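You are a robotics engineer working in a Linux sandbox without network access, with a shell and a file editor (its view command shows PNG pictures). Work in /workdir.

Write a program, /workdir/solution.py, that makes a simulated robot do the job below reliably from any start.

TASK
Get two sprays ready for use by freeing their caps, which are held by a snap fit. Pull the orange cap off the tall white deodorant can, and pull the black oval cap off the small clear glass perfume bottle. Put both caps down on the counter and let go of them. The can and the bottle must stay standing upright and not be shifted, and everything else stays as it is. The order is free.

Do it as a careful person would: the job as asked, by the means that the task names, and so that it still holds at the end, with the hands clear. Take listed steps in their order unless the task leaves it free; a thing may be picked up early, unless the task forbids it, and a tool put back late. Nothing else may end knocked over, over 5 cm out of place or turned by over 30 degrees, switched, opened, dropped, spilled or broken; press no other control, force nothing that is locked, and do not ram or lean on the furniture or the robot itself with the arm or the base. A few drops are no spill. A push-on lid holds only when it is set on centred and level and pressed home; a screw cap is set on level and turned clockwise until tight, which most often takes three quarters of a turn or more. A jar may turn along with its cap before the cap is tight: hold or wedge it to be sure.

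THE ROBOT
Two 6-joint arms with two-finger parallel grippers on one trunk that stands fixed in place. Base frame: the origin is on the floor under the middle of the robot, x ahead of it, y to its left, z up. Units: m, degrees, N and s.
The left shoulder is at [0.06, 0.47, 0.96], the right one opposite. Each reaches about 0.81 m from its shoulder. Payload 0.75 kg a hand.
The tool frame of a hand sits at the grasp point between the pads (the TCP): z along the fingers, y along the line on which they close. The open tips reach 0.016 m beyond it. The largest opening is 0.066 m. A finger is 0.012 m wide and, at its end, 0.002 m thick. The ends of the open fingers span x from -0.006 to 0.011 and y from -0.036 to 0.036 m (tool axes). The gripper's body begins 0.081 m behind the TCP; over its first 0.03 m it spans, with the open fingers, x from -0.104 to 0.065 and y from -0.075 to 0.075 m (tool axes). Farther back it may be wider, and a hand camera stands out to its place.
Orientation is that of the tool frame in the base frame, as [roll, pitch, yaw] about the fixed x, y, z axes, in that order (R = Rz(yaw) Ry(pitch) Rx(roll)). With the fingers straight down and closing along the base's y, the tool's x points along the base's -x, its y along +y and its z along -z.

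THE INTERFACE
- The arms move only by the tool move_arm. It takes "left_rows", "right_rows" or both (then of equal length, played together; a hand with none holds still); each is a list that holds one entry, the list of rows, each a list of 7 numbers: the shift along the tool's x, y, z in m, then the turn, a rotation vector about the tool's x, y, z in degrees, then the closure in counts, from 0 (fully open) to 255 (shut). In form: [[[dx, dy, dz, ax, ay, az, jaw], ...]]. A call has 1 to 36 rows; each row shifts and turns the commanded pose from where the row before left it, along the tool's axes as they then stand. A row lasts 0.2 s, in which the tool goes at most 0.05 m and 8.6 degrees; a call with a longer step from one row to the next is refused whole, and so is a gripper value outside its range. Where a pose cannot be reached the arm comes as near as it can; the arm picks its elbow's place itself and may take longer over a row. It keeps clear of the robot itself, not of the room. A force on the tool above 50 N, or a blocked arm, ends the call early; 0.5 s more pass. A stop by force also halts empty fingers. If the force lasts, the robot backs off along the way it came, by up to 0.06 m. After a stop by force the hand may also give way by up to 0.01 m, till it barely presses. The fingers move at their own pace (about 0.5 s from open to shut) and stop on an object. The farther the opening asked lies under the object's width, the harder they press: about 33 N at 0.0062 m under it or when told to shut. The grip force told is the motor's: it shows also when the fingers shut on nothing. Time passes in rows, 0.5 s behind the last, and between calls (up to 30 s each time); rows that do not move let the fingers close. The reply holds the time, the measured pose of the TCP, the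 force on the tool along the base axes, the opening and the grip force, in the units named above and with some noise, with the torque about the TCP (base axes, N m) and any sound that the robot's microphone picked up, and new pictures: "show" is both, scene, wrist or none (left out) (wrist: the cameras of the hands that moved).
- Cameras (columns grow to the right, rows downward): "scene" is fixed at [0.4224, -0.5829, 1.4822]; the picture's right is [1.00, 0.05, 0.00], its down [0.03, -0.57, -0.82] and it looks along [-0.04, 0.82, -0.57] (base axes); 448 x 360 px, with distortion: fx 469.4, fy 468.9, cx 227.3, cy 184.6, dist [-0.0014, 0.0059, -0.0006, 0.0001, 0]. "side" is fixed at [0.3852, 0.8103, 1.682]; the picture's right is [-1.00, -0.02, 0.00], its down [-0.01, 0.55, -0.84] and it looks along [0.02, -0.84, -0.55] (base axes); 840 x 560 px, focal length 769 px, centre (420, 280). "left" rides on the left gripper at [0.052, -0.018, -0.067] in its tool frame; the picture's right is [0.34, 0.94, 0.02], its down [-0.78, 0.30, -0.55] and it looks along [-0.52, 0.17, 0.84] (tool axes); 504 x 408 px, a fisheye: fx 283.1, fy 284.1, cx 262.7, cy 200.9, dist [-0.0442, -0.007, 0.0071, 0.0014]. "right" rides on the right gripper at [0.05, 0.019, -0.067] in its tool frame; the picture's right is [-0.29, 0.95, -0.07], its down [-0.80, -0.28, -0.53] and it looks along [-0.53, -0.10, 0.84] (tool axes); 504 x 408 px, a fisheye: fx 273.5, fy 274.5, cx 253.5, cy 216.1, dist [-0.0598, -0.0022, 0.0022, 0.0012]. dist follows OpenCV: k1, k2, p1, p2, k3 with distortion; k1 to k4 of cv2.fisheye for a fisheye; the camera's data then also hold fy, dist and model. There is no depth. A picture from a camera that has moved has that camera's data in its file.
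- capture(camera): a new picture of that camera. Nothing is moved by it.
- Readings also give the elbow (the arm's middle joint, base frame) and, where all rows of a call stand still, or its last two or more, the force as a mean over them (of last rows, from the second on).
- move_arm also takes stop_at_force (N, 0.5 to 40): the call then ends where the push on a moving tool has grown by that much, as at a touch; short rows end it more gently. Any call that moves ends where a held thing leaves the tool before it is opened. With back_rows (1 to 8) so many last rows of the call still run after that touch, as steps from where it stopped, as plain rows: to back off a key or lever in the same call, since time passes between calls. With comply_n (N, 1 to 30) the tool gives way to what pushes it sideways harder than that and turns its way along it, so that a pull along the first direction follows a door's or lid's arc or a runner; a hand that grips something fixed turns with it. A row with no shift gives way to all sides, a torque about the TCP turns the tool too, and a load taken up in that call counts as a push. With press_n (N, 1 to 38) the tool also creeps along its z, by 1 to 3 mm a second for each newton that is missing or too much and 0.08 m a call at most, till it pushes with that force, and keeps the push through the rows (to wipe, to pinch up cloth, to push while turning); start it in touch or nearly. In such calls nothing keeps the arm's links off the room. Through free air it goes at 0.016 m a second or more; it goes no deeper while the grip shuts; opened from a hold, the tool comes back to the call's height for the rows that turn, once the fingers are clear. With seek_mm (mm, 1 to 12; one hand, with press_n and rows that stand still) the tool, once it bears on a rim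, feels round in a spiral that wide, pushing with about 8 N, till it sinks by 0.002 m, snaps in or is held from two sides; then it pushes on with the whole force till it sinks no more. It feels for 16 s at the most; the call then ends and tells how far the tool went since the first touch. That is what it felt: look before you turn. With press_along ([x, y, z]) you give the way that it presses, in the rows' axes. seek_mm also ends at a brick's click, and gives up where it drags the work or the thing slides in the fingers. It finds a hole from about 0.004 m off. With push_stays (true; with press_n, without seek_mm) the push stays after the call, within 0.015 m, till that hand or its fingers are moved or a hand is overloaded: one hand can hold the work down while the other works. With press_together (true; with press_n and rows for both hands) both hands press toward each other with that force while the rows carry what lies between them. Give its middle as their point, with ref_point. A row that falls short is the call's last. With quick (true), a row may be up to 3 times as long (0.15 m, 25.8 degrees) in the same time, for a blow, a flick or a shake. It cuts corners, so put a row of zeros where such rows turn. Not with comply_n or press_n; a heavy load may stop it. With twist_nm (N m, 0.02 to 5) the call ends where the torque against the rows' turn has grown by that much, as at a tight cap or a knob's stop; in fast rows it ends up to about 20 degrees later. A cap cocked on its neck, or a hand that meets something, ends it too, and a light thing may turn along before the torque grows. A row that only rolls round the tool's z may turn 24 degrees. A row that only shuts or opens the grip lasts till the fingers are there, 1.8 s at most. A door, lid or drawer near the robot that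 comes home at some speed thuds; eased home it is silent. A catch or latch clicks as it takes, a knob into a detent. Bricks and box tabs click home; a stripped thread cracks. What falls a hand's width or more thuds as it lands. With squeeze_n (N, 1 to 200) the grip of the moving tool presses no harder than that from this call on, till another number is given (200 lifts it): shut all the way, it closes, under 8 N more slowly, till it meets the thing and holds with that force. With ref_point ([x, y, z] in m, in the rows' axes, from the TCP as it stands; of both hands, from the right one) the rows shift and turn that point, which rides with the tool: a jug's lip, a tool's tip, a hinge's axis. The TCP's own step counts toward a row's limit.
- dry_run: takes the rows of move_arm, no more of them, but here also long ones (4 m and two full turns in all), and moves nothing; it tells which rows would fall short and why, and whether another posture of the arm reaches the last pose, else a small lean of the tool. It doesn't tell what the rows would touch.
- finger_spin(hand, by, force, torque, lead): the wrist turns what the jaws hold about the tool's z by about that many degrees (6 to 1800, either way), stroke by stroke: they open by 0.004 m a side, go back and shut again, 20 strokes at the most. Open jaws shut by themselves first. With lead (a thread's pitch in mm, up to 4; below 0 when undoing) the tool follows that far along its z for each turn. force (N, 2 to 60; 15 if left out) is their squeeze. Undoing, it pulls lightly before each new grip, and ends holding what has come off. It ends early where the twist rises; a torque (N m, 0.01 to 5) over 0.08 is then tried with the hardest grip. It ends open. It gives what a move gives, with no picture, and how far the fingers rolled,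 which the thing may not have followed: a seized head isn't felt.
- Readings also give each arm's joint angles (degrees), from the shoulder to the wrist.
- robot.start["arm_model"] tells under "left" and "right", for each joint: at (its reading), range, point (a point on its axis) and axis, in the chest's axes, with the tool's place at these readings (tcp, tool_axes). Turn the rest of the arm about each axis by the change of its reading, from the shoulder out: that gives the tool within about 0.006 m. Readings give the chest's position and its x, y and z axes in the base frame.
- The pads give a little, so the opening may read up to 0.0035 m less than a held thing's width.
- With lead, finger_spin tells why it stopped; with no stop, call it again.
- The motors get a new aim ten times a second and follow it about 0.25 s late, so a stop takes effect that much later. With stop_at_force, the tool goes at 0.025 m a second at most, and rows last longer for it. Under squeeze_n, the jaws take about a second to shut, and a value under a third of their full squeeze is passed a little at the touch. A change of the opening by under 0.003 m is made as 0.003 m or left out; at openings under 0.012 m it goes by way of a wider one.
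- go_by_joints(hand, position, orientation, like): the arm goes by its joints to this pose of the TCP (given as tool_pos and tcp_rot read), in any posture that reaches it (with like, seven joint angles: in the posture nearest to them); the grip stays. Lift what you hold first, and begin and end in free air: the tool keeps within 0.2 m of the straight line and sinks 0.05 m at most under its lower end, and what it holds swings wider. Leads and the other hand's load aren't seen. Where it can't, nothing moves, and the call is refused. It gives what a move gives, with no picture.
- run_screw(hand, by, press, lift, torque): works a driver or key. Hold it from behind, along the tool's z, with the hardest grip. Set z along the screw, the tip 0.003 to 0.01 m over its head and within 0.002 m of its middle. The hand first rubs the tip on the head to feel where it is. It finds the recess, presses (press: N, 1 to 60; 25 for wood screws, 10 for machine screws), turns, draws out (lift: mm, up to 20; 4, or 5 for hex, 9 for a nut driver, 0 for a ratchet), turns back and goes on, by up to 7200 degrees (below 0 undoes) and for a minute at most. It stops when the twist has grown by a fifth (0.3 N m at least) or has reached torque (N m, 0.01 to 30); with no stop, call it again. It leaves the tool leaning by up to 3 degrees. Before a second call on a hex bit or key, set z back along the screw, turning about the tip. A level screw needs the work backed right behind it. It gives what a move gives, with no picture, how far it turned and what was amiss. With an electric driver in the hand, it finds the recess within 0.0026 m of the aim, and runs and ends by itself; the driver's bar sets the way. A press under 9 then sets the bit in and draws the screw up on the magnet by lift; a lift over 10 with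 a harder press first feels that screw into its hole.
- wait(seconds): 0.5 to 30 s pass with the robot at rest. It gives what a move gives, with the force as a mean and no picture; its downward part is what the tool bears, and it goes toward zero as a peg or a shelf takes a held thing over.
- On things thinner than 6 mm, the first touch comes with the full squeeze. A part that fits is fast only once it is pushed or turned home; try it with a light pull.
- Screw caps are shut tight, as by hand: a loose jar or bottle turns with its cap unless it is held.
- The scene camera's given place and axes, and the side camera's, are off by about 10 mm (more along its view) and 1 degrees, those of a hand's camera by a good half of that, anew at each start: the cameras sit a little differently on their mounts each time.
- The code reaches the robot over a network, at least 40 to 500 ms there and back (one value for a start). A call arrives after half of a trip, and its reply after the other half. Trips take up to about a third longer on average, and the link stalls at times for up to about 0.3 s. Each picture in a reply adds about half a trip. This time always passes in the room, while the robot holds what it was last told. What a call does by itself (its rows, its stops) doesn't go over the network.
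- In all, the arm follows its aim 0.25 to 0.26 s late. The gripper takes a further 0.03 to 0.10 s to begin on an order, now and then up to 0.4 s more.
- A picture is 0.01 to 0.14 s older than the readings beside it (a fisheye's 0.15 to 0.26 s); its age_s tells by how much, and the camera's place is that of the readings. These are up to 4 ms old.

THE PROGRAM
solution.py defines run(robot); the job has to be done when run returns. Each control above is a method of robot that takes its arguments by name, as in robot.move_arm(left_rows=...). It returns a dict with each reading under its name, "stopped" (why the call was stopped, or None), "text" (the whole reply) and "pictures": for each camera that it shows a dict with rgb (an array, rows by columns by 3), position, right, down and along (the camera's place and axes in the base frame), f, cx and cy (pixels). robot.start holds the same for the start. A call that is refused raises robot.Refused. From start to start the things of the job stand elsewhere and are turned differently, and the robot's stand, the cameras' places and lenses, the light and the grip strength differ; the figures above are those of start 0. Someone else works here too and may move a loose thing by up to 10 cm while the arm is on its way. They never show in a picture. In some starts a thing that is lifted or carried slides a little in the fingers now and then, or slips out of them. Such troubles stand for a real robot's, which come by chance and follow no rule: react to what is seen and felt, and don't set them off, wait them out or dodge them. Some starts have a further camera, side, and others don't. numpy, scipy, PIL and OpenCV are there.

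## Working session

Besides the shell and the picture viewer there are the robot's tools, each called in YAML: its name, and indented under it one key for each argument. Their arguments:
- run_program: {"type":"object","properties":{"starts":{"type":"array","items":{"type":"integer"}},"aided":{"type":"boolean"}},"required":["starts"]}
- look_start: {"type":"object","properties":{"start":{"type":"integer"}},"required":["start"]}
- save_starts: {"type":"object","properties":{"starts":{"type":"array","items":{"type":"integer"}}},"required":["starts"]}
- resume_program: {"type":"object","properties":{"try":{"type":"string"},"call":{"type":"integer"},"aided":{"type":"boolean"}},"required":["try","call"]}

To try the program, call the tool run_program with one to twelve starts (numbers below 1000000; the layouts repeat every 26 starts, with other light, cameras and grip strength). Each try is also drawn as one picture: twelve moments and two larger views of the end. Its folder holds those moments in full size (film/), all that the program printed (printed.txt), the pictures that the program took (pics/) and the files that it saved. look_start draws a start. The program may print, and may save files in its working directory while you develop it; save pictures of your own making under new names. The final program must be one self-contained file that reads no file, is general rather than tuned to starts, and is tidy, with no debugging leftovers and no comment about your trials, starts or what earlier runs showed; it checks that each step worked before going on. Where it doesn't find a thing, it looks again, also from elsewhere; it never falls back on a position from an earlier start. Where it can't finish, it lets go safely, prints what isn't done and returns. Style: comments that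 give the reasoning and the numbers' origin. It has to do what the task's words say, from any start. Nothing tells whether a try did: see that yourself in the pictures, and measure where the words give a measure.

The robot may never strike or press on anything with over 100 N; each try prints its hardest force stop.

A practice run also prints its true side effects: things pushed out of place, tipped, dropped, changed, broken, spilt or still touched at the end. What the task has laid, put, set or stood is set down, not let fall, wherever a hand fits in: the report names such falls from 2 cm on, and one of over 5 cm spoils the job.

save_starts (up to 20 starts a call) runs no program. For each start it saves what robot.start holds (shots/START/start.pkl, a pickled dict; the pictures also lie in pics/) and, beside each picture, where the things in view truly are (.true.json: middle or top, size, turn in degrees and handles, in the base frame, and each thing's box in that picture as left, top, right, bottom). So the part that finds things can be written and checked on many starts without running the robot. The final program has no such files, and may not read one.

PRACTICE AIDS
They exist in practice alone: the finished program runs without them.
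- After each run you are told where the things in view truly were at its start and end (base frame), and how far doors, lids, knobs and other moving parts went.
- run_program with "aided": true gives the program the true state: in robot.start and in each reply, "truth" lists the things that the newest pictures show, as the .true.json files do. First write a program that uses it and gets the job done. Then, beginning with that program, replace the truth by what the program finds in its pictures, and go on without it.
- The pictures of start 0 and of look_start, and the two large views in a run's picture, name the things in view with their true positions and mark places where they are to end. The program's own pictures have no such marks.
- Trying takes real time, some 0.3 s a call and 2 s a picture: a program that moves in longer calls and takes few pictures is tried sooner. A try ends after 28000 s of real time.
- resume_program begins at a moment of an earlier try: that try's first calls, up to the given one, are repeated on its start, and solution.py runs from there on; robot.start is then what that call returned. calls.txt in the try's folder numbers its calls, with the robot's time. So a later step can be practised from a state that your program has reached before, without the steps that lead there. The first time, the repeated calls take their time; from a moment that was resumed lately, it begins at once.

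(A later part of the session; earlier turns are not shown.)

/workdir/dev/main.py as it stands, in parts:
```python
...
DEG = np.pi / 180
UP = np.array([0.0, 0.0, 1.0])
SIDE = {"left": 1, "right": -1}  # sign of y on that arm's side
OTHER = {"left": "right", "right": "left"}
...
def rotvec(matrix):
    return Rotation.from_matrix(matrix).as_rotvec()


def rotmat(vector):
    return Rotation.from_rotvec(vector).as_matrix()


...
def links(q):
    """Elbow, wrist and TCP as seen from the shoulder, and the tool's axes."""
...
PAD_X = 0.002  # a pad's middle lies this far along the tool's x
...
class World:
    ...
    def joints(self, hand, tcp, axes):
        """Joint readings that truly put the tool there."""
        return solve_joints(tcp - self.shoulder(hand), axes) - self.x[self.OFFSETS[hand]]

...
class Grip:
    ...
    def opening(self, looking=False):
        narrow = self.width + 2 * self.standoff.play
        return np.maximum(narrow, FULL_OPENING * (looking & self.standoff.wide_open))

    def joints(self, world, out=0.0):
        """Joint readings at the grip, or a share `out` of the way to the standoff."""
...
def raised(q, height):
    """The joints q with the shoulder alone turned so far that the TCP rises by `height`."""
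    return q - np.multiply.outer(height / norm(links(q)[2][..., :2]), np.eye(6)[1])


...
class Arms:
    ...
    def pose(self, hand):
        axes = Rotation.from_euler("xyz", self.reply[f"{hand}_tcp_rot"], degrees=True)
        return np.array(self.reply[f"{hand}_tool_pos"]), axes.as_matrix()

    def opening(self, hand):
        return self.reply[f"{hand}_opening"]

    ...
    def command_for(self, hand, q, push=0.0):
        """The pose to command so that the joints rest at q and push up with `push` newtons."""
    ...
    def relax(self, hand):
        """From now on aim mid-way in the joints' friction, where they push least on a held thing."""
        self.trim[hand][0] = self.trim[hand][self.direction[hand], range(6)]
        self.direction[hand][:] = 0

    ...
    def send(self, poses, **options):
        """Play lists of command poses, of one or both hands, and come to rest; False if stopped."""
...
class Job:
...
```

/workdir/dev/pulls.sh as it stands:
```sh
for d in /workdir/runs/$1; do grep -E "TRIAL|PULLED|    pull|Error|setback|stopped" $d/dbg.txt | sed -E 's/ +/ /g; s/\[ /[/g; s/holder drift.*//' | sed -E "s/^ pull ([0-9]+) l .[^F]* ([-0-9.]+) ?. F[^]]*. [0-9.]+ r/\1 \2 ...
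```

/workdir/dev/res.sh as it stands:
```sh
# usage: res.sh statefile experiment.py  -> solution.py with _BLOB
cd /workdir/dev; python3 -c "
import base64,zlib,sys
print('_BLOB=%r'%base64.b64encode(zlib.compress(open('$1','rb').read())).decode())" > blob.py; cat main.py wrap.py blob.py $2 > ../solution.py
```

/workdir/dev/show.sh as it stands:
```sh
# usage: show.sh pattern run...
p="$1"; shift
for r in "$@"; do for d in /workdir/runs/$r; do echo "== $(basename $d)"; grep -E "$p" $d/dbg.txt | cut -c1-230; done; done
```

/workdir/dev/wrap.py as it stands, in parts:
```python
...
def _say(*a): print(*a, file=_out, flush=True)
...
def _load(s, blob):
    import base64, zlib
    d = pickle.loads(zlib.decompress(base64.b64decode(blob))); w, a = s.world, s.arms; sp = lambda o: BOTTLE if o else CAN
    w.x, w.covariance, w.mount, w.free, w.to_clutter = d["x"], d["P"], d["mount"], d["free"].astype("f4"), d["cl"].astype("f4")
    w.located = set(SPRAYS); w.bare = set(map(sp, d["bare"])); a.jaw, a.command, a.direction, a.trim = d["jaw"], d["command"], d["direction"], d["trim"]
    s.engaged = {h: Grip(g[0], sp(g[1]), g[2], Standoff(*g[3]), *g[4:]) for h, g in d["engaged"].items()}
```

run_program:
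  starts: [1055,9,19,23,24,14,21]
  aided: true

```text
start 1055: the program ran to its end; ended at 236 s after 109 calls; force stops 0; side effects: none; picture: runs/026_start1055/film.png
truly, at the start (base frame, m): deodorant can middle [0.432, -0.012, 0.951], turned -176.0 degrees; small perfume bottle middle [0.434, -0.094, 0.887], turned -85.0 degrees; deodorant cap middle [0.432, -0.012, 1.053], turned -176.0 degrees; black perfume cap middle [0.434, -0.094, 0.934], turned -85.0 degrees; nail brush middle [0.579, 0.23, 0.873], turned -91.0 degrees; hairbrush middle [0.579, -0.012, 0.876], turned -51.0 degrees
truly, at the end (base frame, m): deodorant can middle [0.432, -0.012, 0.951], turned -176.0 degrees; small perfume bottle middle [0.436, -0.095, 0.887], turned -84.0 degrees; deodorant button middle [0.432, -0.012, 1.054], slid to -0.0 (shut 0.0, open 0.003); deodorant cap middle [0.405, -0.187, 0.874], turned -177.0 degrees; small perfume button middle [0.436, -0.095, 0.926], slid to -0.0 (shut 0.0, open 0.003); black perfume cap middle [0.351, -0.055, 0.879], turned -79.0 degrees; nail brush middle [0.579, 0.23, 0.873], turned -91.0 degrees; yellow sponge middle [0.612, -0.238, 0.869]
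truly, parts that move: toothbrush button slides from 0 (shut) to 2 (open) mm: -0 at the start, -0 to -0 on the way, -0 at the end; left vanity cupboard door turns from 0 (shut) to 108 (open) degrees: 0 at the start, 0 to 0 on the way, 0 at the end; small perfume button slides from 0 (shut) to 3 (open) mm: -0 at the start, -0 to -0 on the way, -0 at the end; top vanity drawer slides from 0 (shut) to 575 (open) mm: 0 at the start, 0 to 0 on the way, 0 at the end; deodorant button slides from 0 (shut) to 3 (open) mm: -0 at the start, -0 to -0 on the way, -0 at the end

start 9: the program ran to its end; ended at 376 s after 180 calls; force stops 0; side effects: none; picture: runs/026_start9/film.png
truly, at the start (base frame, m): deodorant can middle [0.373, 0.188, 0.955], turned -163.0 degrees; small perfume bottle middle [0.44, -0.059, 0.892], turned -77.0 degrees; deodorant cap middle [0.373, 0.188, 1.057], turned -163.0 degrees; black perfume cap middle [0.44, -0.059, 0.939], turned -77.0 degrees; nail brush middle [0.586, 0.236, 0.877], turned -128.0 degrees
truly, at the end (base frame, m): deodorant can middle [0.371, 0.189, 0.955], turned -163.0 degrees; small perfume bottle middle [0.441, -0.06, 0.892], turned -78.0 degrees; deodorant button middle [0.371, 0.189, 1.058], slid to -0.0 (shut 0.0, open 0.003); small perfume button middle [0.441, -0.06, 0.93], slid to -0.0 (shut 0.0, open 0.003); deodorant cap middle [0.516, 0.321, 0.878], turned -161.0 degrees; nail brush middle [0.586, 0.236, 0.877], turned -128.0 degrees; black perfume cap middle [0.374, 0.009, 0.883], turned -56.0 degrees; yellow sponge middle [0.605, -0.246, 0.874]
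truly, parts that move: toothbrush button slides from 0 (shut) to 2 (open) mm: -0 at the start, -0 to -0 on the way, -0 at the end; mirror light button slides from 0 (shut) to 3 (open) mm: -0 at the start, -0 to -0 on the way, -0 at the end; left vanity cupboard door turns from 0 (shut) to 108 (open) degrees: 0 at the start, 0 to 0 on the way, 0 at the end; top vanity drawer slides from 0 (shut) to 575 (open) mm: 0 at the start, 0 to 0 on the way, 0 at the end; small perfume button slides from 0 (shut) to 3 (open) mm: -0 at the start, -0 to -0 on the way, -0 at the end; second vanity drawer slides from 0 (shut) to 575 (open) mm: 0 at the start, 0 to 0 on the way, 0 at the end; third vanity drawer slides from 0 (shut) to 575 (open) mm: 0 at the start, 0 to 0 on the way, 0 at the end; deodorant button slides from 0 (shut) to 3 (open) mm: -0 at the start, -0 to -0 on the way, -0 at the end
Setback: the cap has not come off; the fingers slid by 0.051 m.

start 19: the program ran to its end; ended at 224 s after 102 calls; force stops 0; side effects: none; picture: runs/026_start19/film.png
truly, at the start (base frame, m): deodorant can middle [0.375, 0.106, 0.96], turned -56.0 degrees; small perfume bottle middle [0.426, -0.23, 0.896], turned -84.0 degrees; black perfume cap middle [0.426, -0.23, 0.943], turned -84.0 degrees; deodorant cap middle [0.375, 0.106, 1.062], turned -56.0 degrees; hairbrush middle [0.619, -0.172, 0.885], turned -98.0 degrees
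truly, at the end (base frame, m): deodorant can middle [0.375, 0.105, 0.96], turned -56.0 degrees; small perfume bottle middle [0.426, -0.23, 0.896], turned -84.0 degrees; deodorant button middle [0.375, 0.105, 1.063], slid to -0.0 (shut 0.0, open 0.003); small perfume button middle [0.426, -0.23, 0.935], slid to -0.0 (shut 0.0, open 0.003); black perfume cap middle [0.37, -0.167, 0.874], turned 71.0 degrees; deodorant cap middle [0.471, 0.02, 0.883], turned -61.0 degrees; hairbrush middle [0.619, -0.172, 0.885], turned -98.0 degrees; yellow sponge middle [0.609, -0.375, 0.878]
truly, parts that move: mirror light button slides from 0 (shut) to 3 (open) mm: -0 at the start, -0 to -0 on the way, -0 at the end; make-up mirror head turns from 0 (shut) to 45 (open) degrees: 0 at the start, 0 to 0 on the way, 0 at the end; left vanity cupboard door turns from 0 (shut) to 108 (open) degrees: 0 at the start, 0 to 0 on the way, 0 at the end; top vanity drawer slides from 0 (shut) to 575 (open) mm: 0 at the start, 0 to 0 on the way, 0 at the end; small perfume button slides from 0 (shut) to 3 (open) mm: -0 at the start, -0 to -0 on the way, -0 at the end; dryer switch slides from 0 (shut) to 16 (open) mm: -0 at the start, -0 to -0 on the way, -0 at the end; second vanity drawer slides from 0 (shut) to 575 (open) mm: 0 at the start, 0 to 0 on the way, 0 at the end; deodorant button slides from 0 (shut) to 3 (open) mm: -0 at the start, -0 to -0 on the way, -0 at the end

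start 23: the program ran to its end; ended at 220 s after 110 calls; force stops 0; side effects: none; picture: runs/026_start23/film.png
truly, at the start (base frame, m): deodorant can middle [0.528, 0.152, 0.952], turned 49.0 degrees; small perfume bottle middle [0.491, -0.118, 0.888], turned -110.0 degrees; deodorant cap middle [0.528, 0.152, 1.054], turned 49.0 degrees; black perfume cap middle [0.491, -0.118, 0.935], turned -110.0 degrees; nail brush middle [0.651, 0.187, 0.874], turned -54.0 degrees
truly, at the end (base frame, m): deodorant can middle [0.525, 0.152, 0.952], turned 50.0 degrees; small perfume bottle middle [0.49, -0.116, 0.888], turned -109.0 degrees; deodorant button middle [0.525, 0.152, 1.055], slid to -0.0 (shut 0.0, open 0.003); small perfume button middle [0.49, -0.116, 0.927], slid to -0.0 (shut 0.0, open 0.003); deodorant cap middle [0.516, 0.267, 0.875], turned 49.0 degrees; black perfume cap middle [0.556, -0.203, 0.88], turned -107.0 degrees
truly, parts that move: left vanity cupboard door turns from 0 (shut) to 108 (open) degrees: 0 at the start, 0 to 0 on the way, 0 at the end; mirror light button slides from 0 (shut) to 3 (open) mm: -0 at the start, -0 to -0 on the way, -0 at the end; top vanity drawer slides from 0 (shut) to 575 (open) mm: 0 at the start, 0 to 0 on the way, 0 at the end; small perfume button slides from 0 (shut) to 3 (open) mm: -0 at the start, -0 to -0 on the way, -0 at the end; dryer switch slides from 0 (shut) to 16 (open) mm: -0 at the start, -0 to -0 on the way, -0 at the end; second vanity drawer slides from 0 (shut) to 575 (open) mm: 0 at the start, 0 to 0 on the way, 0 at the end; third vanity drawer slides from 0 (shut) to 575 (open) mm: 0 at the start, 0 to 0 on the way, 0 at the end; deodorant button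 slides from 0 (shut) to 3 (open) mm: -0 at the start, -0 to -0 on the way, -0 at the end

start 24: the program ran to its end; ended at 228 s after 105 calls; force stops 0; side effects: none; picture: runs/026_start24/film.png
truly, at the start (base frame, m): deodorant can middle [0.53, 0.124, 0.963], turned 146.0 degrees; small perfume bottle middle [0.473, -0.114, 0.9], turned -106.0 degrees; black perfume cap middle [0.473, -0.114, 0.947], turned -106.0 degrees; deodorant cap middle [0.53, 0.124, 1.065], turned 146.0 degrees
truly, at the end (base frame, m): deodorant can middle [0.532, 0.125, 0.963], turned 145.0 degrees; small perfume bottle middle [0.474, -0.118, 0.9], turned -106.0 degrees; deodorant button middle [0.532, 0.125, 1.066], slid to -0.0 (shut 0.0, open 0.003); small perfume button middle [0.474, -0.118, 0.938], slid to -0.0 (shut 0.0, open 0.003); deodorant cap middle [0.453, 0.197, 0.886], turned 146.0 degrees; black perfume cap middle [0.504, -0.227, 0.891], turned -96.0 degrees; nail brush middle [0.607, 0.212, 0.886], turned -60.0 degrees
truly, parts that move: top vanity drawer slides from 0 (shut) to 575 (open) mm: 0 at the start, 0 to 0 on the way, 0 at the end; left vanity cupboard door turns from 0 (shut) to 108 (open) degrees: 0 at the start, 0 to 0 on the way, 0 at the end; mirror light button slides from 0 (shut) to 3 (open) mm: -0 at the start, -0 to -0 on the way, -0 at the end; small perfume button slides from 0 (shut) to 3 (open) mm: -0 at the start, -0 to -0 on the way, -0 at the end; dryer switch slides from 0 (shut) to 16 (open) mm: -0 at the start, -0 to -0 on the way, -0 at the end; second vanity drawer slides from 0 (shut) to 575 (open) mm: 0 at the start, 0 to 0 on the way, 0 at the end; deodorant button slides from 0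 (shut) to 3 (open) mm: -0 at the start, -0 to -0 on the way, -0 at the end

start 14: the program ran to its end; ended at 256 s after 106 calls; force stops 0; side effects: none; picture: runs/026_start14/film.png
truly, at the start (base frame, m): deodorant can middle [0.524, 0.121, 0.951], turned 163.0 degrees; small perfume bottle middle [0.477, -0.178, 0.887], turned -85.0 degrees; black perfume cap middle [0.477, -0.178, 0.934], turned -85.0 degrees; deodorant cap middle [0.524, 0.121, 1.053], turned 163.0 degrees
truly, at the end (base frame, m): deodorant can middle [0.524, 0.119, 0.951], turned 163.0 degrees; small perfume bottle middle [0.478, -0.178, 0.887], turned -84.0 degrees; deodorant button middle [0.524, 0.119, 1.054], slid to -0.0 (shut 0.0, open 0.003); small perfume button middle [0.478, -0.178, 0.926], slid to -0.0 (shut 0.0, open 0.003); deodorant cap middle [0.554, 0.231, 0.874], turned 168.0 degrees; black perfume cap middle [0.467, -0.096, 0.865], turned -93.0 degrees
truly, parts that move: left vanity cupboard door turns from 0 (shut) to 108 (open) degrees: 0 at the start, 0 to 0 on the way, 0 at the end; top vanity drawer slides from 0 (shut) to 575 (open) mm: 0 at the start, 0 to 0 on the way, 0 at the end; mirror light button slides from 0 (shut) to 3 (open) mm: -0 at the start, -0 to -0 on the way, -0 at the end; small perfume button slides from 0 (shut) to 3 (open) mm: -0 at the start, -0 to -0 on the way, -0 at the end; dryer switch slides from 0 (shut) to 16 (open) mm: -0 at the start, -0 to -0 on the way, -0 at the end; second vanity drawer slides from 0 (shut) to 575 (open) mm: 0 at the start, 0 to 0 on the way, 0 at the end; third vanity drawer slides from 0 (shut) to 575 (open) mm: 0 at the start, 0 to 0 on the way, 0 at the end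; deodorant button slides from 0 (shut) to 3 (open) mm: -0 at the start, -0 to -0 on the way, -0 at the end

start 21: the program ran to its end; ended at 245 s after 108 calls; force stops 0; side effects: none; picture: runs/026_start21/film.png
truly, at the start (base frame, m): deodorant can middle [0.466, 0.114, 0.95], turned -36.0 degrees; small perfume bottle middle [0.461, -0.148, 0.886], turned -84.0 degrees; deodorant cap middle [0.466, 0.114, 1.052], turned -36.0 degrees; black perfume cap middle [0.461, -0.148, 0.933], turned -84.0 degrees
truly, at the end (base frame, m): deodorant can middle [0.467, 0.113, 0.95], turned -36.0 degrees; small perfume bottle middle [0.461, -0.148, 0.886], turned -84.0 degrees; deodorant button middle [0.467, 0.114, 1.053], slid to -0.0 (shut 0.0, open 0.003); small perfume button middle [0.461, -0.148, 0.925], slid to -0.0 (shut 0.0, open 0.003); deodorant cap middle [0.443, 0.217, 0.873], turned -34.0 degrees; black perfume cap middle [0.496, -0.247, 0.878], turned -84.0 degrees; nail brush middle [0.619, 0.194, 0.872], turned -39.0 degrees
truly, parts that move: top vanity drawer slides from 0 (shut) to 575 (open) mm: 0 at the start, 0 to 0 on the way, 0 at the end; left vanity cupboard door turns from 0 (shut) to 108 (open) degrees: 0 at the start, 0 to 0 on the way, 0 at the end; mirror light button slides from 0 (shut) to 3 (open) mm: -0 at the start, -0 to -0 on the way, -0 at the end; small perfume button slides from 0 (shut) to 3 (open) mm: -0 at the start, -0 to -0 on the way, -0 at the end; dryer switch slides from 0 (shut) to 16 (open) mm: -0 at the start, -0 to -0 on the way, -0 at the end; second vanity drawer slides from 0 (shut) to 575 (open) mm: 0 at the start, 0 to 0 on the way, 0 at the end; deodorant button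 slides from 0 (shut) to 3 (open) mm: -0 at the start, -0 to -0 on the way, -0 at the end
```

```bash
cd /workdir/dev && sh show.sh "PULLED|setback|plan|put" '026*' | cut -c1-200; sh pulls.sh '026_start9'; sh pulls.sh '026_start1055'
```

```text
== 026_start1055
plan perfume bottle hold right head 0 pitch 32 h 0.033 short 0.004 so 0 w 23.0 | pull left head -110 pitch 40 h 0.085 short 0.004 so 0 w 28.8 gaps 44 11 7 5s
PULLED perf left r 0.68 pitch 40 ff 12 pop grip 30.0 open 0.0278 0.0271 holder drift [ 0.4 -1.3 -0.1]
#57 put [350. -60. 893.] [981.  912.8 905.  901.8 899.6 896.2 894.8 894.7 885.9 886.2] [([0.436, -0.095, 0.887], -84.0, 0), ([0.351, -0.055, 0.879], -79.0, 0)]
plan deodorant can hold left head -109 pitch 18 h 0.07 short 0.0 so 0 w 46.0 | pull right head 45 pitch 60 h 0.192 short 0.009 so 0 w 37.0 gaps 36 49 49 10s
PULLED deod right r 0.60 pitch 60 ff 12 pop grip 28.4 open 0.035 0.0347 holder drift [ 0.4  0.4 -0.1]
#102 put [ 395.  -195.   880.7] [1100.3  908.1  900.7  897.1  894.3  890.8  890.8  890.5  885.3  885.2] [([0.432, -0.012, 0.951], -176.0, 0), ([0.405, -0.187, 0.874], -177.0, 0)]
== 026_start14
plan perfume bottle hold right head 0 pitch 36 h 0.027 short 0.004 so 0 w 23.0 | pull left head -174 pitch 20 h 0.085 short 0.004 so 0 w 17.7 gaps 40 60 13 3s
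PULLED perf left r 0.77 pitch 20 ff 9 pop grip 23.2 open 0.0168 0.0168 holder drift [ 0.4 -0.6  0. ]
#56 put [455.  -75.  891.7] [988.2 911.9 903.5 901.2 898.5 894.2 893.8 893.4 893.  892.6] [([0.478, -0.178, 0.887], -84.0, 0), ([0.467, -0.096, 0.865], -93.0, 92)]
plan deodorant can hold right head 78 pitch 18 h 0.07 short 0.0 so 0 w 46.0 | pull left head -35 pitch 44 h 0.192 short 0.009 so 0 w 37.0 gaps 38 57 38 7s
PULLED deod left r 0.58 pitch 44 ff 9 pop grip 22.5 open 0.0375 0.0375 holder drift [ 0.1 -0.1 -0.1]
#99 put [545.  240.  878.5] [1060.4 1094.4  897.5  889.8  887.   883.5  882.7  881.9  883.2  882.9] [([0.524, 0.12, 0.951], 163.0, 0), ([0.554, 0.231, 0.874], 168.0, 0)]
== 026_start19
plan perfume bottle hold right head 0 pitch 34 h 0.033 short 0.004 so 0 w 23.0 | pull left head -166 pitch 12 h 0.085 short 0.004 so 1 w 18.5 gaps 42 38 11 2s
PULLED perf left r 0.79 pitch 12 ff 9 pop grip 28.8 open 0.0166 0.0166 holder drift [ 0.2 -0.5  0.1]
#56 put [ 380. -135.  900.] [993.1 915.  906.2 904.6 901.2 898.6 897.7 897.8 897.8 897.8] [([0.426, -0.23, 0.896], -84.0, 0), ([0.37, -0.167, 0.874], 71.0, 92)]
plan deodorant can hold left head -129 pitch 18 h 0.07 short 0.0 so 0 w 46.0 | pull right head 60 pitch 52 h 0.192 short 0.009 so 0 w 37.0 gaps 38 57 54 10s
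PULLED deod right r 0.67 pitch 52 ff 9 pop grip 31.8 open 0.0361 0.0361 holder drift [ 0.1  0.  -0.1]
#95 put [470.   15.  887.2] [1069.3 1069.2 1075.7 1076.6 1109.8  907.4  905.8  905.8  903.6  903.6] [([0.375, 0.105, 0.96], -56.0, 0), ([0.471, 0.02, 0.883], -61.0, 0)]
== 026_start21
plan perfume bottle hold left head -180 pitch 36 h 0.027 short 0.004 so 1 w 23.0 | pull right head -1 pitch 64 h 0.085 short 0.004 so 0 w 17.5 gaps 39 55 14 8s
PULLED perf right r 0.51 pitch 64 ff 15 pop grip 33.1 open 0.0168 0.0168 holder drift [ 0.4  0.7 -0.2]
#53 put [ 500.  -240.   891.5] [972.7 898.8 891.9 888.9 886.4 882.7 880.4 879.  876.6 875.7] [([0.461, -0.148, 0.886], -83.0, 0), ([0.496, -0.247, 0.878], -84.0, 0)]
plan deodorant can hold right head 97 pitch 18 h 0.07 short 0.0 so 0 w 46.0 | pull left head -41 pitch 56 h 0.192 short 0.009 so 0 w 37.0 gaps 38 38 44 9s
PULLED deod left r 0.55 pitch 56 ff 15 pop grip 31.0 open 0.0359 0.0355 holder drift [-0.2 -1.  -0.1]
#101 put [440.  225.  877.8] [891.1 888.1 885.2 881.8 878.4 877.5 877.3 877.  877.  876.9] [([0.466, 0.112, 0.95], -36.0, 0), ([0.443, 0.217, 0.873], -34.0, 0)]
== 026_start23
plan perfume bottle hold left head -90 pitch 30 h 0.039 short 0.004 so 0 w 37.0 | pull right head 17 pitch 60 h 0.085 short 0.0 so 0 w 19.0 gaps 46 56 10 9s
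PULLED perf right r 0.57 pitch 60 ff 24 pop grip 29.4 open 0.0177 0.0173 holder drift [ 1.1  1.2 -0.4]
#57 put [ 560.  -195.   890.8] [970.6 904.1 896.9 893.  890.8 888.3 885.3 885.1 882.2 882.1] [([0.492, -0.117, 0.888], -110.0, 0), ([0.556, -0.203, 0.88], -107.0, 0)]
plan deodorant can hold right head 64 pitch 18 h 0.07 short 0.0 so 0 w 46.0 | pull left head -37 pitch 44 h 0.192 short 0.009 so 0 w 37.0 gaps 38 57 36 7s
PULLED deod left r 0.58 pitch 44 ff 18 pop grip 30.9 open 0.0367 0.0367 holder drift [-0.8 -2.1 -0.3]
#103 put [515.  270.  880.8] [1092.6  893.4  886.9  883.9  880.7  877.8  875.6  874.6  872.   871.6] [([0.525, 0.151, 0.952], 50.0, 0), ([0.516, 0.267, 0.875], 49.0, 0)]
== 026_start24
plan perfume bottle hold left head -90 pitch 28 h 0.039 short 0.004 so 0 w 37.0 | pull right head 18 pitch 60 h 0.085 short 0.0 so 0 w 19.0 gaps 48 43 12 9s
PULLED perf right r 0.55 pitch 60 ff 9 pop grip 31.3 open 0.0173 0.0173 holder drift [0.3 0.2 0. ]
#53 put [ 500. -225.  901.] [921.1 914.  911.  906.8 904.  901.2 901.1 901.  901.3 901.5] [([0.472, -0.115, 0.9], -106.0, 0), ([0.504, -0.227, 0.891], -96.0, 0)]
plan deodorant can hold right head 77 pitch 18 h 0.07 short 0.0 so 0 w 46.0 | pull left head -35 pitch 52 h 0.192 short 0.009 so 0 w 37.0 gaps 37 57 38 7s
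PULLED deod left r 0.59 pitch 52 ff 12 pop grip 31.5 open 0.0353 0.035 holder drift [ 0.4  0.2 -0.1]
#98 put [455.  195.  891.5] [1105.1  908.3  899.4  896.9  893.8  891.1  888.7  888.7  884.5  883.9] [([0.531, 0.124, 0.963], 145.0, 0), ([0.453, 0.197, 0.886], 146.0, 0)]
== 026_start9
plan perfume bottle hold right head 0 pitch 32 h 0.027 short 0.0 so 0 w 23.0 | pull left head -178 pitch 60 h 0.085 short 0.004 so 0 w 17.5 gaps 41 34 16 5s
PULLED perf left r 0.66 pitch 60 ff 18 pop grip 29.8 open 0.0168 0.0168 holder drift [ 0.7 -1.1 -0.3]
#57 put [380.   15.  895.7] [922.3 914.5 910.3 907.  904.1 900.3 900.2 900.2 893.9 893.4] [([0.441, -0.06, 0.892], -78.0, 0), ([0.374, 0.009, 0.883], -56.0, 0)]
plan deodorant can hold right head 28 pitch 18 h 0.07 short 0.0 so 0 w 46.0 | pull left head -32 pitch 72 h 0.192 short 0.009 so 0 w 37.0 gaps 38 44 27 8s
PULLED deod left r 0.45 pitch 72 ff 39  grip 23.6 open 0.0372 0.0 holder drift [-0.6 -0.4 -1.1]
plan deodorant can hold right head 28 pitch 18 h 0.07 short 0.0 so 0 w 46.0 | pull left head -32 pitch 72 h 0.192 short 0.009 so 0 w 37.0 gaps 38 44 27 8s
PULLED deod left r 0.44 pitch 72 ff 36 pop grip 28.3 open 0.0368 0.0346 holder drift [-0.6 -0.3 -0.5]
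#173 put [515.  330.  890.1] [907.  903.6 900.4 897.7 894.7 891.6 891.6 891.2 885.4 883.1] [([0.371, 0.189, 0.955], -163.0, 0), ([0.516, 0.321, 0.878], -161.0, 0)]
PULLED perf left r 0.66 pitch 60 ff 18 pop grip 29.8 open 0.0168 0.0168 
41 0.3 [0. -0.1 0. ] F[-2. -2. 8.] 0.021
42 0.8 [-0.2 0.1 0.2] F[-2. -2. 12.] 0.021
43 0.9 [0.4 -0.1 0.3] F[4. 1. 13.] 0.021
44 24.4 [0.7 -1.1 -0.2] F[-1. -0. 16.] 0.021
45 27.6 [0.7 -1.1 -0.3] F[-0. 0. 9.] 0.021
 !! 99 stopped in row 3 (left hand): the held thing left the tool; the commanded pose is now the measured one
PULLED deod left r 0.45 pitch 72 ff 39 grip 23.6 open 0.0372 0.0 
89 0.1 [0. 0. 0.] F[7. 26. 8.] 0.0428
90 0.2 [-0.2 0. 0. ] F[-4. -15. 10.] 0.0428
91 0.3 [-0.3 -0.1 0. ] F[2. 2. 12.] 0.0428
92 0.4 [-0.2 -0.1 0.1] F[4. 10. 14.] 0.0428
93 0.8 [-0.4 -0.6 0. ] F[-4. -18. 17.] 0.0427
94 1.2 [-0.2 -0.7 0. ] F[-6. -22. 19.] 0.0427
95 1.1 [-0.2 -0.7 0.1] F[-1. -4. 21.] 0.0427
96 2.4 [0.1 -0.8 0.1] F[-0. -6. 21.] 0.0427
97 3.5 [0.2 -0.9 0.3] F[-2. -6. 20.] 0.0427
98 13.6 [0.6 -1.2 0.2] F[-1. -5. 19.] 0.0427
99 50.7 [-0.7 -0.4 -1.1] F[4. 11. -1.] 0.0425
100 50.8 [-0.6 -0.4 -1.1] F[6. 28. 2.] 0.0425
PULLED deod left r 0.44 pitch 72 ff 36 pop grip 28.3 open 0.0368 0.0346 
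150 0.3 [0.1 0. 0. ] F[3. 17. 8.] 0.042
151 0.4 [-0.2 -0.1 0.1] F[-4. -15. 10.] 0.042
152 0.5 [-0.5 -0.1 0.1] F[2. 7. 12.] 0.042
153 0.6 [-0.3 0.1 0.1] F[-6. -22. 15.] 0.042
154 0.8 [-0.3 0.1 0.1] F[-6. -23. 16.] 0.042
155 1.9 [0.1 -0.2 0.2] F[5. 22. 18.] 0.042
156 2.1 [0.2 -0.4 0.3] F[6. 25. 19.] 0.042
157 3.1 [0.4 -0.4 0.3] F[7. 24. 21.] 0.042
158 7.3 [0.6 -0.5 0.3] F[6. 24. 21.] 0.042
159 38.2 [-0.3 0. -0.5] F[-1. -10. 19.] 0.042
160 38.2 [-0.6 -0.3 -0.5] F[8. 29. 8.] 0.042
PULLED perf left r 0.68 pitch 40 ff 12 pop grip 30.0 open 0.0278 0.0271 
44 1.9 [0.2 0.1 1.8] F[-4. -2. 8.] 0.0214
45 14.1 [0.3 -1.1 -0.1] F[3. 1. 8.] 0.0214
46 26. [0.4 -1.3 -0.1] F[-5. -3. 7.] 0.0214
PULLED deod right r 0.60 pitch 60 ff 12 pop grip 28.4 open 0.035 0.0347 
89 0.1 [0. -0.2 2.5] F[-16. -20. -24.] 0.035
90 -0.1 [1.8 1.4 12.7] F[0. -1. -8.] 0.0347
91 -0.1 [1.5 1. 12.6] F[-9. -12. -10.] 0.0347
```

```bash
cd /workdir/dev && for r in 018_start1055 019_start1055 025*; do echo == $r; grep -E "plan deod|took|PULLED deod|    pull|settle" /workdir/runs/$r/dbg.txt | sed -n '/plan deod\|settle/,$p' | sed -E 's/ +/ /g; s/\[ /[/g' | cut -c1-190 | tail -n +10 | head -30; done; grep -E "plan deod|took|PULLED deod|    pull|settle" /workdir/runs/026_start1055/dbg.txt | sed -E 's/ +/ /g; s/\[ /[/g' | cut -c1-190 | tail -9
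```

```text
== 018_start1055
#60 took left 0.0428 31.9 [([0.432, -0.012, 0.951], -177.0, 0), ([0.432, -0.012, 1.053], -177.0, 0)]
#64 settle right 0.84 [1.5 1.5 2.5] [0. 0.1 -0.1] q [51. 22.9 64.6 0.4 57. 7.3] [15.8, 19.3, 6.8]
#66 took right 0.0361 31.9 [([0.432, -0.012, 0.951], -177.0, 0), ([0.432, -0.012, 1.053], -177.0, 0)]
PULLED deod right r 0.60 pitch 56 ff 13 grip 32.1 open 0.035 0.034 holder drift [1.6 -0.1 3.7]
 pull 67 l [0.3 0.1 0.4] F[1. 0. 3.] 0.0426 r [-0.2 -0.4 3. ] F[-14. -17. -21.] 0.035
 pull 68 l [1.6 0.3 0.6] F[18. -12. 6.] 0.0426 r [1.2 0.8 6.4] F[-2. -4. -13.] 0.0343
 pull 69 l [1.6 -0.1 3.7] F[14. -10. -3.] 0.0426 r [1.1 -0.3 9.9] F[-15. -20. -13.] 0.034
#74 settle right 0.40 [-0.4 -1. 0. ] [-0.3 0.3 0.1] q [51. 22.4 65.8 0.5 56.8 7. ] [-14.6, -16.5, -6.4]
#76 took right 0.0359 32.0 [([0.434, -0.012, 0.954], -177.0, 1), ([0.432, -0.012, 1.056], -172.0, 1)]
PULLED deod right r 0.61 pitch 56 ff 36 pop grip 32.3 open 0.0359 0.0359 holder drift [0.1 1. -0.3]
 pull 77 l [0.8 0.3 4.6] F[5. -4. 7.] 0.0423 r [0.3 0.4 5.3] F[-6. -6. -14.] 0.0359
 pull 78 l [0.4 2.6 -5.7] F[5. -5. 21.] 0.0419 r [0.9 1. 58.4] F[1. 3. -6.] 0.0359
 pull 79 l [0.1 1. -0.3] F[-12. 9. -4.] 0.0419 r [1.7 0.1 57.9] F[-8. -11. -11.] 0.0359
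== 019_start1055
#84 took left head -110 pitch 18 h 0.07 short 0.0 so 0 w 46.0 0.0437 32.5 [([0.431, -0.012, 0.951], -176.0, 0), ([0.431, -0.012, 1.053], -176.0, 0)]
#88 settle right 0.84 [0.7 1.3 1.3] [0.2 -0.3 0.1] q [51.2 25.7 59.2 0. 63.3 8.3] [-16.5, -19.2, -8.6]
#90 took right head 45 pitch 60 h 0.192 short 0.009 so 0 w 37.0 0.0357 31.9 [([0.431, -0.012, 0.951], -176.0, 0), ([0.431, -0.012, 1.053], -176.0, 0)]
PULLED deod right r 0.60 pitch 60 ff 25 grip 28.6 open 0.0354 0.0345 holder drift [-0.1 1. -0.1]
 pull 91 l [0. 0. 0.1] F[5. -2. 8.] 0.0437 r [-0.1 -0.2 0.9] F[-11. -15. -13.] 0.0354
 pull 92 l [0. 0.1 0.1] F[11. -5. 10.] 0.0437 r [0.3 -0.1 1.9] F[-1. -3. -9.] 0.035
 pull 93 l [0.1 0.6 0.1] F[5. -3. 13.] 0.0437 r [0.7 1.2 2.7] F[8. 10. -8.] 0.035
 pull 94 l [0.1 0.6 0. ] F[1. -2. 16.] 0.0437 r [0.7 1.2 2.8] F[-4. -3. -19.] 0.035
 pull 95 l [0.2 0.9 -0.1] F[5. -3. 19.] 0.0437 r [1.2 2.3 4.3] F[6. 6. -17.] 0.0347
 pull 96 l [-0.1 1. -0.1] F[-3. 4. 1.] 0.0437 r [1.6 2.9 4.5] F[-8. -12. -8.] 0.0345
#101 settle right 0.37 [-0.5 -1. -0. ] [0.1 0.3 -0.1] q [51.1 25.4 59.7 0.2 63.5 8.5] [3.9, 5.5, -3.2]
#103 took right head 45 pitch 60 h 0.192 short 0.009 so 0 w 37.0 0.0357 31.7 [([0.432, -0.011, 0.951], -177.0, 1), ([0.433, -0.011, 1.053], -172.0, 1)]
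PULLED deod right r 0.60 pitch 60 ff 36 grip 29.2 open 0.0357 0.0347 holder drift [-0.7 2.6 -3.7]
 pull 104 l [-0.2 0.3 0. ] F[17. -11. 10.] 0.0435 r [-0.4 0.5 0.3] F[-0. -0. -9.] 0.0357
 pull 105 l [-0.7 2.2 -3.7] F[9. -9. 24.] 0.043 r [0.9 5.3 3.4] F[13. 17. -18.] 0.0352
 pull 106 l [-0.7 2.6 -3.7] F[-12. 10. 1.] 0.043 r [2.1 7.2 5. ] F[4. 4. 1.] 0.0347
#112 settle right 0.50 [0.2 -0.2 -0.7] [0.2 0. -0.1] q [51.1 25.4 59.9 0.1 63.1 8.5] [7.3, 10.2, -0.6]
#114 took right head 45 pitch 60 h 0.192 short 0.009 so 0 w 37.0 0.0352 31.9 [([0.433, -0.007, 0.955], -180.0, 3), ([0.437, -0.005, 1.057], -173.0, 3)]
PULLED deod right r 0.61 pitch 60 ff 44 grip 25.5 open 0.035 0.0 holder drift [-2. 0.1 -9.3]
 pull 115 l [-0.1 0.2 -0.3] F[8. -6. 9.] 0.043 r [-0.5 0.4 0.1] F[5. 7. -8.] 0.035
 pull 116 l [-4.8 3.8 -22.6] F[2. -2. -1.] 0.0412 r [-0.9 -0.8 56.9] F[10. 11. 10.] 0.0
 pull 117 l [-2. 0.1 -9.3] F[4. -4. -9.] 0.0412 r [-5.8 -5.8 86.8] F[1. 3. 6.] 0.0
#125 settle right 6.97 [-0.5 -5.4 10.4] [0.2 -0.7 -0.2] q [51. 24.2 59.9 -0.4 63.8 8.4] [16.5, 21.4, 9.3]
plan deodorant can hold left head -94 pitch 18 h 0.07 short 0.0 so 0 w 46.0 | pull right head 46 pitch 60 h 0.192 short 0.009 so 0 w 37.0 gaps 38 49 44 10s
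#160 settle left 0.63 [0.6 -0.2 -1. ] [-0. -0.4 -0.1] q [-37.4 37.9 87.1 -91.8 52.9 117.4] [11.3, -7.4, -7.1]
#162 took left head -93 pitch 18 h 0.07 short 0.0 so 0 w 46.0 0.0432 31.7 [([0.43, -0.003, 0.951], 176.0, 0), ([0.43, -0.002, 1.053], -177.0, 0)]
#165 settle right 0.74 [-1.4 -0.8 -1.1] [-0.1 0.1 0.3] q [51.9 26.9 57.5 0.2 64.2 8. ] [0.6, 0.6, 5.4]
#167 took right head 46 pitch 60 h 0.192 short 0.009 so 0 w 37.0 0.0368 31.5 [([0.43, -0.002, 0.951], 176.0, 0), ([0.43, -0.002, 1.053], -177.0, 0)]
PULLED deod right r 0.60 pitch 60 ff 25 grip 32.2 open 0.0366 0.035 holder drift [0.7 0.5 0.1]
 pull 168 l [0.1 0.1 0. ] F[-1. -1. 7.] 0.0432 r [-0.3 -0.1 0.6] F[-12. -16. -20.] 0.0366
== 025*
 pull 14 l [-0.9 0.2 -0.3] F[5. -4. 5.] 0.0435 r [1.8 3.5 7.8] F[-4. -8. -7.] 0.0329
plan deodorant can hold left head -109 pitch 18 h 0.07 short 0.0 so 0 w 46.0 | pull right head 45 pitch 60 h 0.192 short 0.009 so 0 w 37.0 gaps 36 49 49 10s
#79 settle left 0.71 [-1.1 -1.9 2.1] [-0.4 -0.5 -0.1] q [-35.8 47.5 68. -78. 69.2 108.1] [-8.2, 6.8, 4.1]
#81 took left head -110 pitch 18 h 0.07 short 0.0 so 0 w 46.0 0.0421 32.0 [([0.432, -0.012, 0.951], -176.0, 0), ([0.432, -0.012, 1.053], -176.0, 0)]
#85 settle right 0.97 [-0.2 0.4 -1.5] [-0.2 0.3 0.2] q [51.2 25.6 59.5 0.2 63.7 8.4] [-3.6, -2.3, -9.8]
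#88 took right head 45 pitch 60 h 0.192 short 0.009 so 0 w 37.0 0.0359 31.9 [([0.431, -0.012, 0.951], -176.0, 0), ([0.431, -0.012, 1.053], -176.0, 0)]
PULLED deod right r 0.60 pitch 60 ff 12 pop grip 28.4 open 0.035 0.0347 holder drift [0.4 0.4 -0.1]
 pull 89 l [-0.1 0. 0.1] F[5. -3. 8.] 0.0421 r [0. -0.2 2.5] F[-16. -20. -24.] 0.035
 pull 90 l [0.3 0.3 -0.1] F[9. -6. 9.] 0.0421 r [1.8 1.4 12.7] F[0. -1. -8.] 0.0347
 pull 91 l [0.4 0.4 -0.1] F[0. -0. 7.] 0.0421 r [1.5 1. 12.6] F[-9. -12. -10.] 0.0347
```

```bash
cd /workdir/dev && ls ../runs/019_start1055/state* ../runs/026_start9/state* ../runs/026_start1055/state* && cat > x_pert.py <<'EOF'
def _x(s):
    _load(s,_BLOB); a=s.arms; a.adrift=set()
    puller=[h for h,g in s.engaged.items() if g.pulling][0]; holder=OTHER[puller]
    g={h:a.joints(h) for h in SIDE}; p0=a.pose(puller)[0]; h0=a.pose(holder)[0]; a.heard=''
    for h in SIDE: a.relax(h)
    ax=links(g[puller])[3]; clos=ax[:,1]; rad=np.cross(clos,UP)
    def go(tag,f,shift=np.zeros(3),rot=np.zeros(3),**o):
        up=a.pose(puller)[0][2]-p0[2]
        t,R=a.command_for(puller,raised(g[puller],up),f); c=t+R[:,2]*.009+R[:,0]*PAD_X; Q=rotmat(rot*DEG)
        a.send({holder:[a.command_for(holder,g[holder],-np.clip(.75*f+3,10,22))],puller:[(c+Q@(t-c)+shift/1000,Q@R)]},**o)
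        _say('TRIAL',tag,f,(a.pose(puller)[0]-p0)*1e3,rotvec(a.pose(puller)[1]@ax.T)/DEG,a.opening(puller),a.reply[puller+'_grip_force'],'Fz',a.reply[puller+'_force'][2],a.reply[holder+'_force'][2],'hold',(a.pose(holder)[0]-h0)*1e3,a.heard)
        if 'pop' in a.heard or a.opening(puller)<.03: raise StopIteration
    try: _prog(go,clos,rad)
    except StopIteration: pass
Job.run=_x
EOF
cat > v.py <<'EOF'
def _prog(go,clos,rad):
    for f in (9,12,15,18): go('ramp',f)
    F=18
    for k in (3,-3,0): go(f'clos{k}',F,shift=k*clos)
    for k in (3,-3,0): go(f'rad{k}',F,shift=k*rad)
    for k in (3,-3,0): go(f'tiltR{k}',F,rot=k*rad)
    for k in (3,-3,0): go(f'tiltC{k}',F,rot=k*clos)
    for k in (6,12,0,-6,-12,0): go(f'twist{k}',F,rot=k*UP)
    for n in (28,24,20,16): go(f'sq{n}',F,squeeze_n=n)
EOF
sh res.sh ../runs/019_start1055/state90.pkl "x_pert.py v.py"
```

```text
../runs/019_start1055/state103.pkl
../runs/019_start1055/state114.pkl
../runs/019_start1055/state12.pkl
../runs/019_start1055/state144.pkl
../runs/019_start1055/state162.pkl
../runs/019_start1055/state167.pkl
../runs/019_start1055/state179.pkl
../runs/019_start1055/state188.pkl
../runs/019_start1055/state237.pkl
../runs/019_start1055/state38.pkl
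../runs/019_start1055/state45.pkl
../runs/019_start1055/state84.pkl
../runs/019_start1055/state90.pkl
../runs/026_start1055/state12.pkl
../runs/026_start1055/state35.pkl
../runs/026_start1055/state43.pkl
../runs/026_start1055/state81.pkl
../runs/026_start1055/state88.pkl
../runs/026_start9/state12.pkl
../runs/026_start9/state122.pkl
../runs/026_start9/state139.pkl
../runs/026_start9/state149.pkl
../runs/026_start9/state32.pkl
../runs/026_start9/state40.pkl
../runs/026_start9/state81.pkl
../runs/026_start9/state88.pkl
```

resume_program:
  try: "019_start1055"
  call: 90
  aided: true

```text
start 1055: the program ran to its end; ended at 206 s after 11 calls; force stops 0; side effects: deodorant is still touched; deodorant/cap is still touched; picture: runs/027_start1055/film.png
truly, at the start (base frame, m): deodorant can middle [0.432, -0.012, 0.951], turned -176.0 degrees; small perfume bottle middle [0.434, -0.094, 0.887], turned -85.0 degrees; deodorant cap middle [0.432, -0.012, 1.053], turned -176.0 degrees; black perfume cap middle [0.434, -0.094, 0.934], turned -85.0 degrees; nail brush middle [0.579, 0.23, 0.873], turned -91.0 degrees; hairbrush middle [0.579, -0.012, 0.876], turned -51.0 degrees
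truly, at the end (base frame, m): deodorant can middle [0.431, -0.011, 0.951], turned -177.0 degrees; small perfume bottle middle [0.436, -0.093, 0.887], turned -85.0 degrees; deodorant cap middle [0.429, -0.008, 1.081], turned -172.0 degrees; deodorant button middle [0.431, -0.011, 1.054], slid to -0.0 (shut 0.0, open 0.003); small perfume button middle [0.436, -0.093, 0.926], slid to -0.0 (shut 0.0, open 0.003); black perfume cap middle [0.354, -0.057, 0.879], turned -79.0 degrees; hairbrush middle [0.579, -0.012, 0.876], turned -51.0 degrees; comb middle [0.706, -0.021, 0.858], turned -73.0 degrees; nail brush middle [0.579, 0.23, 0.873], turned -91.0 degrees; yellow sponge middle [0.612, -0.238, 0.869]; lid middle [0.758, -0.215, 0.904], turned -49.0 degrees; clay mask jar middle [0.758, -0.215, 0.881], turned -49.0 degrees; top vanity drawer middle [0.566, 0.32, 0.74], slid to 0.0 (shut 0.0, open 0.575); hair dryer middle [0.752, 0.234, 0.885], turned -150.0 degrees; electric toothbrush middle [0.874, -0.001, 0.95], turned -88.0 degrees; green brush head middle [0.872, -0.001, 1.055], turned -88.0 degrees
truly, parts that move: small perfume button slides from 0 (shut) to 3 (open) mm: -0 at the start, -0 to -0 on the way, -0 at the end; top vanity drawer slides from 0 (shut) to 575 (open) mm: 0 at the start, 0 to 0 on the way, 0 at the end; deodorant button slides from 0 (shut) to 3 (open) mm: -0 at the start, -0 to -0 on the way, -0 at the end
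```

```bash
cd /workdir/dev && sh pulls.sh '027*'
```

```text
TRIAL ramp 9 [-0.2 0.2 1. ] [0.1 0.1 -0.3] 0.0352 30.5 Fz -15.2 8.4 hold [0. 0. 0.1] 
TRIAL ramp 12 [-0.2 0. 1.7] [0.2 0.2 -0.4] 0.035 29.0 Fz -11.9 9.8 hold [-0.1 0. 0.1] 
TRIAL ramp 15 [0.4 0.9 2.7] [0.5 -0.1 -0.2] 0.035 28.9 Fz -6.7 12.0 hold [0.2 0.2 0.1] 
TRIAL ramp 18 [0.8 1.6 3.2] [0.6 -0.3 -0.3] 0.0347 28.8 Fz -10.3 13.5 hold [0.2 0.6 0.2] 
TRIAL clos3 18 [0.5 1.9 3.2] [0.5 -0.5 -0.3] 0.0347 28.1 Fz -17.7 14.4 hold [0.1 0.7 0.2] 
TRIAL clos-3 18 [0.8 1.9 3.3] [0.7 -0.4 -0.1] 0.0347 28.7 Fz -13.0 14.0 hold [0.1 0.8 0.2] 
TRIAL clos0 18 [0.7 1.9 3.3] [0.7 -0.4 -0.1] 0.0347 27.9 Fz -17.5 14.4 hold [0.1 0.8 0.2] 
TRIAL rad3 18 [1.8 2.8 10.3] [1.2 -0.8 -0.3] 0.0334 31.7 Fz -21.6 14.0 hold [0.3 1. 0.2] 
TRIAL rad-3 18 [1.1 2.4 10.1] [1.3 -1. -0.4] 0.0334 31.8 Fz 0.8 13.6 hold [0.1 0.9 0.1] 
TRIAL rad0 18 [0.4 1.7 10.2] [1.1 -0.8 -0.4] 0.0334 30.9 Fz -21.5 14.1 hold [-0.1 0.8 0. ] 
TRIAL tiltR3 18 [-1.3 2.2 38.7] [6.3 -1.1 -0.5] 0.0334 31.3 Fz 2.4 13.2 hold [-0.4 0.7 -0.5] pop
```

```bash
cd /workdir/dev && cat > v.py <<'EOF'
def _prog(go,clos,rad):
    for F in (6,9,12,15,18,21,24,27):
        for k in (0,-3,0,3): go(f'tiltR{k}',F,rot=k*rad)
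EOF
sh res.sh ../runs/019_start1055/state90.pkl "x_pert.py v.py"
```

```text
(no output)
```

resume_program:
  try: "019_start1055"
  call: 90

```text
start 1055: the program ran to its end; ended at 210 s after 14 calls; force stops 0; side effects: deodorant is still touched; deodorant/cap is still touched; picture: runs/028_start1055/film.png
truly, at the start (base frame, m): deodorant can middle [0.432, -0.012, 0.951], turned -176.0 degrees; small perfume bottle middle [0.434, -0.094, 0.887], turned -85.0 degrees; deodorant cap middle [0.432, -0.012, 1.053], turned -176.0 degrees; black perfume cap middle [0.434, -0.094, 0.934], turned -85.0 degrees; nail brush middle [0.579, 0.23, 0.873], turned -91.0 degrees; hairbrush middle [0.579, -0.012, 0.876], turned -51.0 degrees
truly, at the end (base frame, m): deodorant can middle [0.431, -0.012, 0.951], turned -177.0 degrees; small perfume bottle middle [0.436, -0.093, 0.887], turned -85.0 degrees; deodorant cap middle [0.434, -0.01, 1.071], turned -171.0 degrees; small perfume button middle [0.436, -0.093, 0.926], slid to -0.0 (shut 0.0, open 0.003); black perfume cap middle [0.354, -0.057, 0.879], turned -79.0 degrees; hairbrush middle [0.579, -0.012, 0.876], turned -51.0 degrees; comb middle [0.706, -0.021, 0.858], turned -73.0 degrees; nail brush middle [0.579, 0.23, 0.873], turned -91.0 degrees; yellow sponge middle [0.612, -0.238, 0.869]; lid middle [0.758, -0.215, 0.904], turned -49.0 degrees; clay mask jar middle [0.758, -0.215, 0.881], turned -49.0 degrees; top vanity drawer middle [0.566, 0.32, 0.74], slid to 0.0 (shut 0.0, open 0.575); hair dryer middle [0.752, 0.234, 0.885], turned -150.0 degrees; green brush head middle [0.872, -0.001, 1.055], turned -88.0 degrees; electric toothbrush middle [0.874, -0.001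, 0.95], turned -88.0 degrees; toothbrush charger middle [0.874, -0.001, 0.871], turned -88.0 degrees
truly, parts that move: small perfume button slides from 0 (shut) to 3 (open) mm: -0 at the start, -0 to -0 on the way, -0 at the end; top vanity drawer slides from 0 (shut) to 575 (open) mm: 0 at the start, 0 to 0 on the way, 0 at the end
```

```bash
cd /workdir/dev && sh pulls.sh '028*'; sh res.sh ../runs/026_start9/state88.pkl "x_pert.py v.py"
```

```text
TRIAL tiltR0 6 [-0.2 -0.1 0.2] [0.1 0.1 -0.1] 0.0357 31.1 Fz -8.7 6.9 hold [0. 0. 0.] 
TRIAL tiltR-3 6 [-1.2 0.4 0.5] [-1.4 -1.5 -0.3] 0.0352 29.9 Fz -12.8 7.9 hold [0. 0. 0.1] 
TRIAL tiltR0 6 [0.6 0.5 1.7] [0.3 -0.2 -0. ] 0.035 29.6 Fz 1.2 9.7 hold [0.3 0.2 0.1] 
TRIAL tiltR3 6 [2.8 0.7 3.2] [2.2 1.2 0. ] 0.035 29.5 Fz 7.7 9.1 hold [0.6 0.3 0.1] 
TRIAL tiltR0 9 [1.8 1.2 3.2] [1. -0.2 -0.5] 0.0347 27.8 Fz -12.6 8.1 hold [0.6 0.3 0. ] 
TRIAL tiltR-3 9 [-1.6 -0.1 3.3] [-1.4 -1.7 -0.1] 0.0345 27.5 Fz -22.0 7.7 hold [-0.7 -0.7 0. ] 
TRIAL tiltR0 9 [1. 1.2 4.7] [0.6 -0.6 -0.2] 0.0345 27.1 Fz -0.9 7.4 hold [0.2 -0.2 -0.1] 
TRIAL tiltR3 9 [2.7 1.3 6.1] [2.4 1. -0.2] 0.0345 27.4 Fz 2.1 7.5 hold [0.5 0.1 0. ] 
TRIAL tiltR0 12 [1.5 2.1 6. ] [1.2 -0.5 -0.2] 0.0343 26.3 Fz -8.9 11.0 hold [0.5 0.1 0. ] 
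TRIAL tiltR-3 12 [-0.7 1.4 8.6] [-0.8 -2.2 -0.3] 0.0334 31.2 Fz -6.5 10.7 hold [0. -0.1 -0.2] 
TRIAL tiltR0 12 [1.3 1.9 10. ] [0.9 -1.2 -0.4] 0.0334 31.3 Fz 5.3 11.2 hold [0.5 0.2 -0.2] 
TRIAL tiltR3 12 [3. 1.5 11.6] [3.2 0.5 -0. ] 0.0334 31.4 Fz 5.5 9.8 hold [0.6 0.2 -0.1] 
TRIAL tiltR0 15 [1.4 1.2 11.4] [1.8 -1. -0.3] 0.0331 30.8 Fz -15.9 11.1 hold [0.3 0.2 -0.3] 
TRIAL tiltR-3 15 [0.8 1.6 29.1] [1.2 -4.3 -0.1] 0.0331 29.8 Fz -1.0 10.9 hold [-0.7 -0.3 -0.6] pop
```

resume_program:
  try: "026_start9"
  call: 88

```text
start 9: the program ran to its end; ended at 217 s after 20 calls; force stops 0; side effects: deodorant is still touched; deodorant/cap is still touched; picture: runs/029_start9/film.png
truly, at the start (base frame, m): deodorant can middle [0.373, 0.188, 0.955], turned -163.0 degrees; small perfume bottle middle [0.44, -0.059, 0.892], turned -77.0 degrees; deodorant cap middle [0.373, 0.188, 1.057], turned -163.0 degrees; black perfume cap middle [0.44, -0.059, 0.939], turned -77.0 degrees; nail brush middle [0.586, 0.236, 0.877], turned -128.0 degrees
truly, at the end (base frame, m): deodorant can middle [0.37, 0.188, 0.955], turned -163.0 degrees; small perfume bottle middle [0.441, -0.06, 0.892], turned -78.0 degrees; deodorant cap middle [0.375, 0.187, 1.069], turned -175.0 degrees; black perfume cap middle [0.374, 0.009, 0.883], turned -56.0 degrees; nail brush middle [0.586, 0.236, 0.877], turned -128.0 degrees; small perfume button middle [0.441, -0.06, 0.93], slid to -0.0 (shut 0.0, open 0.003); top vanity drawer middle [0.58, 0.313, 0.744], slid to 0.0 (shut 0.0, open 0.575); hairbrush middle [0.619, 0.031, 0.88], turned -95.0 degrees; second vanity drawer middle [0.58, 0.313, 0.608], slid to 0.0 (shut 0.0, open 0.575); hair dryer middle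 [0.763, 0.22, 0.889], turned -152.0 degrees; comb middle [0.744, -0.015, 0.862], turned -98.0 degrees
truly, parts that move: mirror light button slides from 0 (shut) to 3 (open) mm: -0 at the start, -0 to -0 on the way, -0 at the end; left vanity cupboard door turns from 0 (shut) to 108 (open) degrees: 0 at the start, 0 to 0 on the way, 0 at the end; top vanity drawer slides from 0 (shut) to 575 (open) mm: 0 at the start, 0 to 0 on the way, 0 at the end; second vanity drawer slides from 0 (shut) to 575 (open) mm: 0 at the start, 0 to 0 on the way, 0 at the end; small perfume button slides from 0 (shut) to 3 (open) mm: -0 at the start, -0 to -0 on the way, -0 at the end
```

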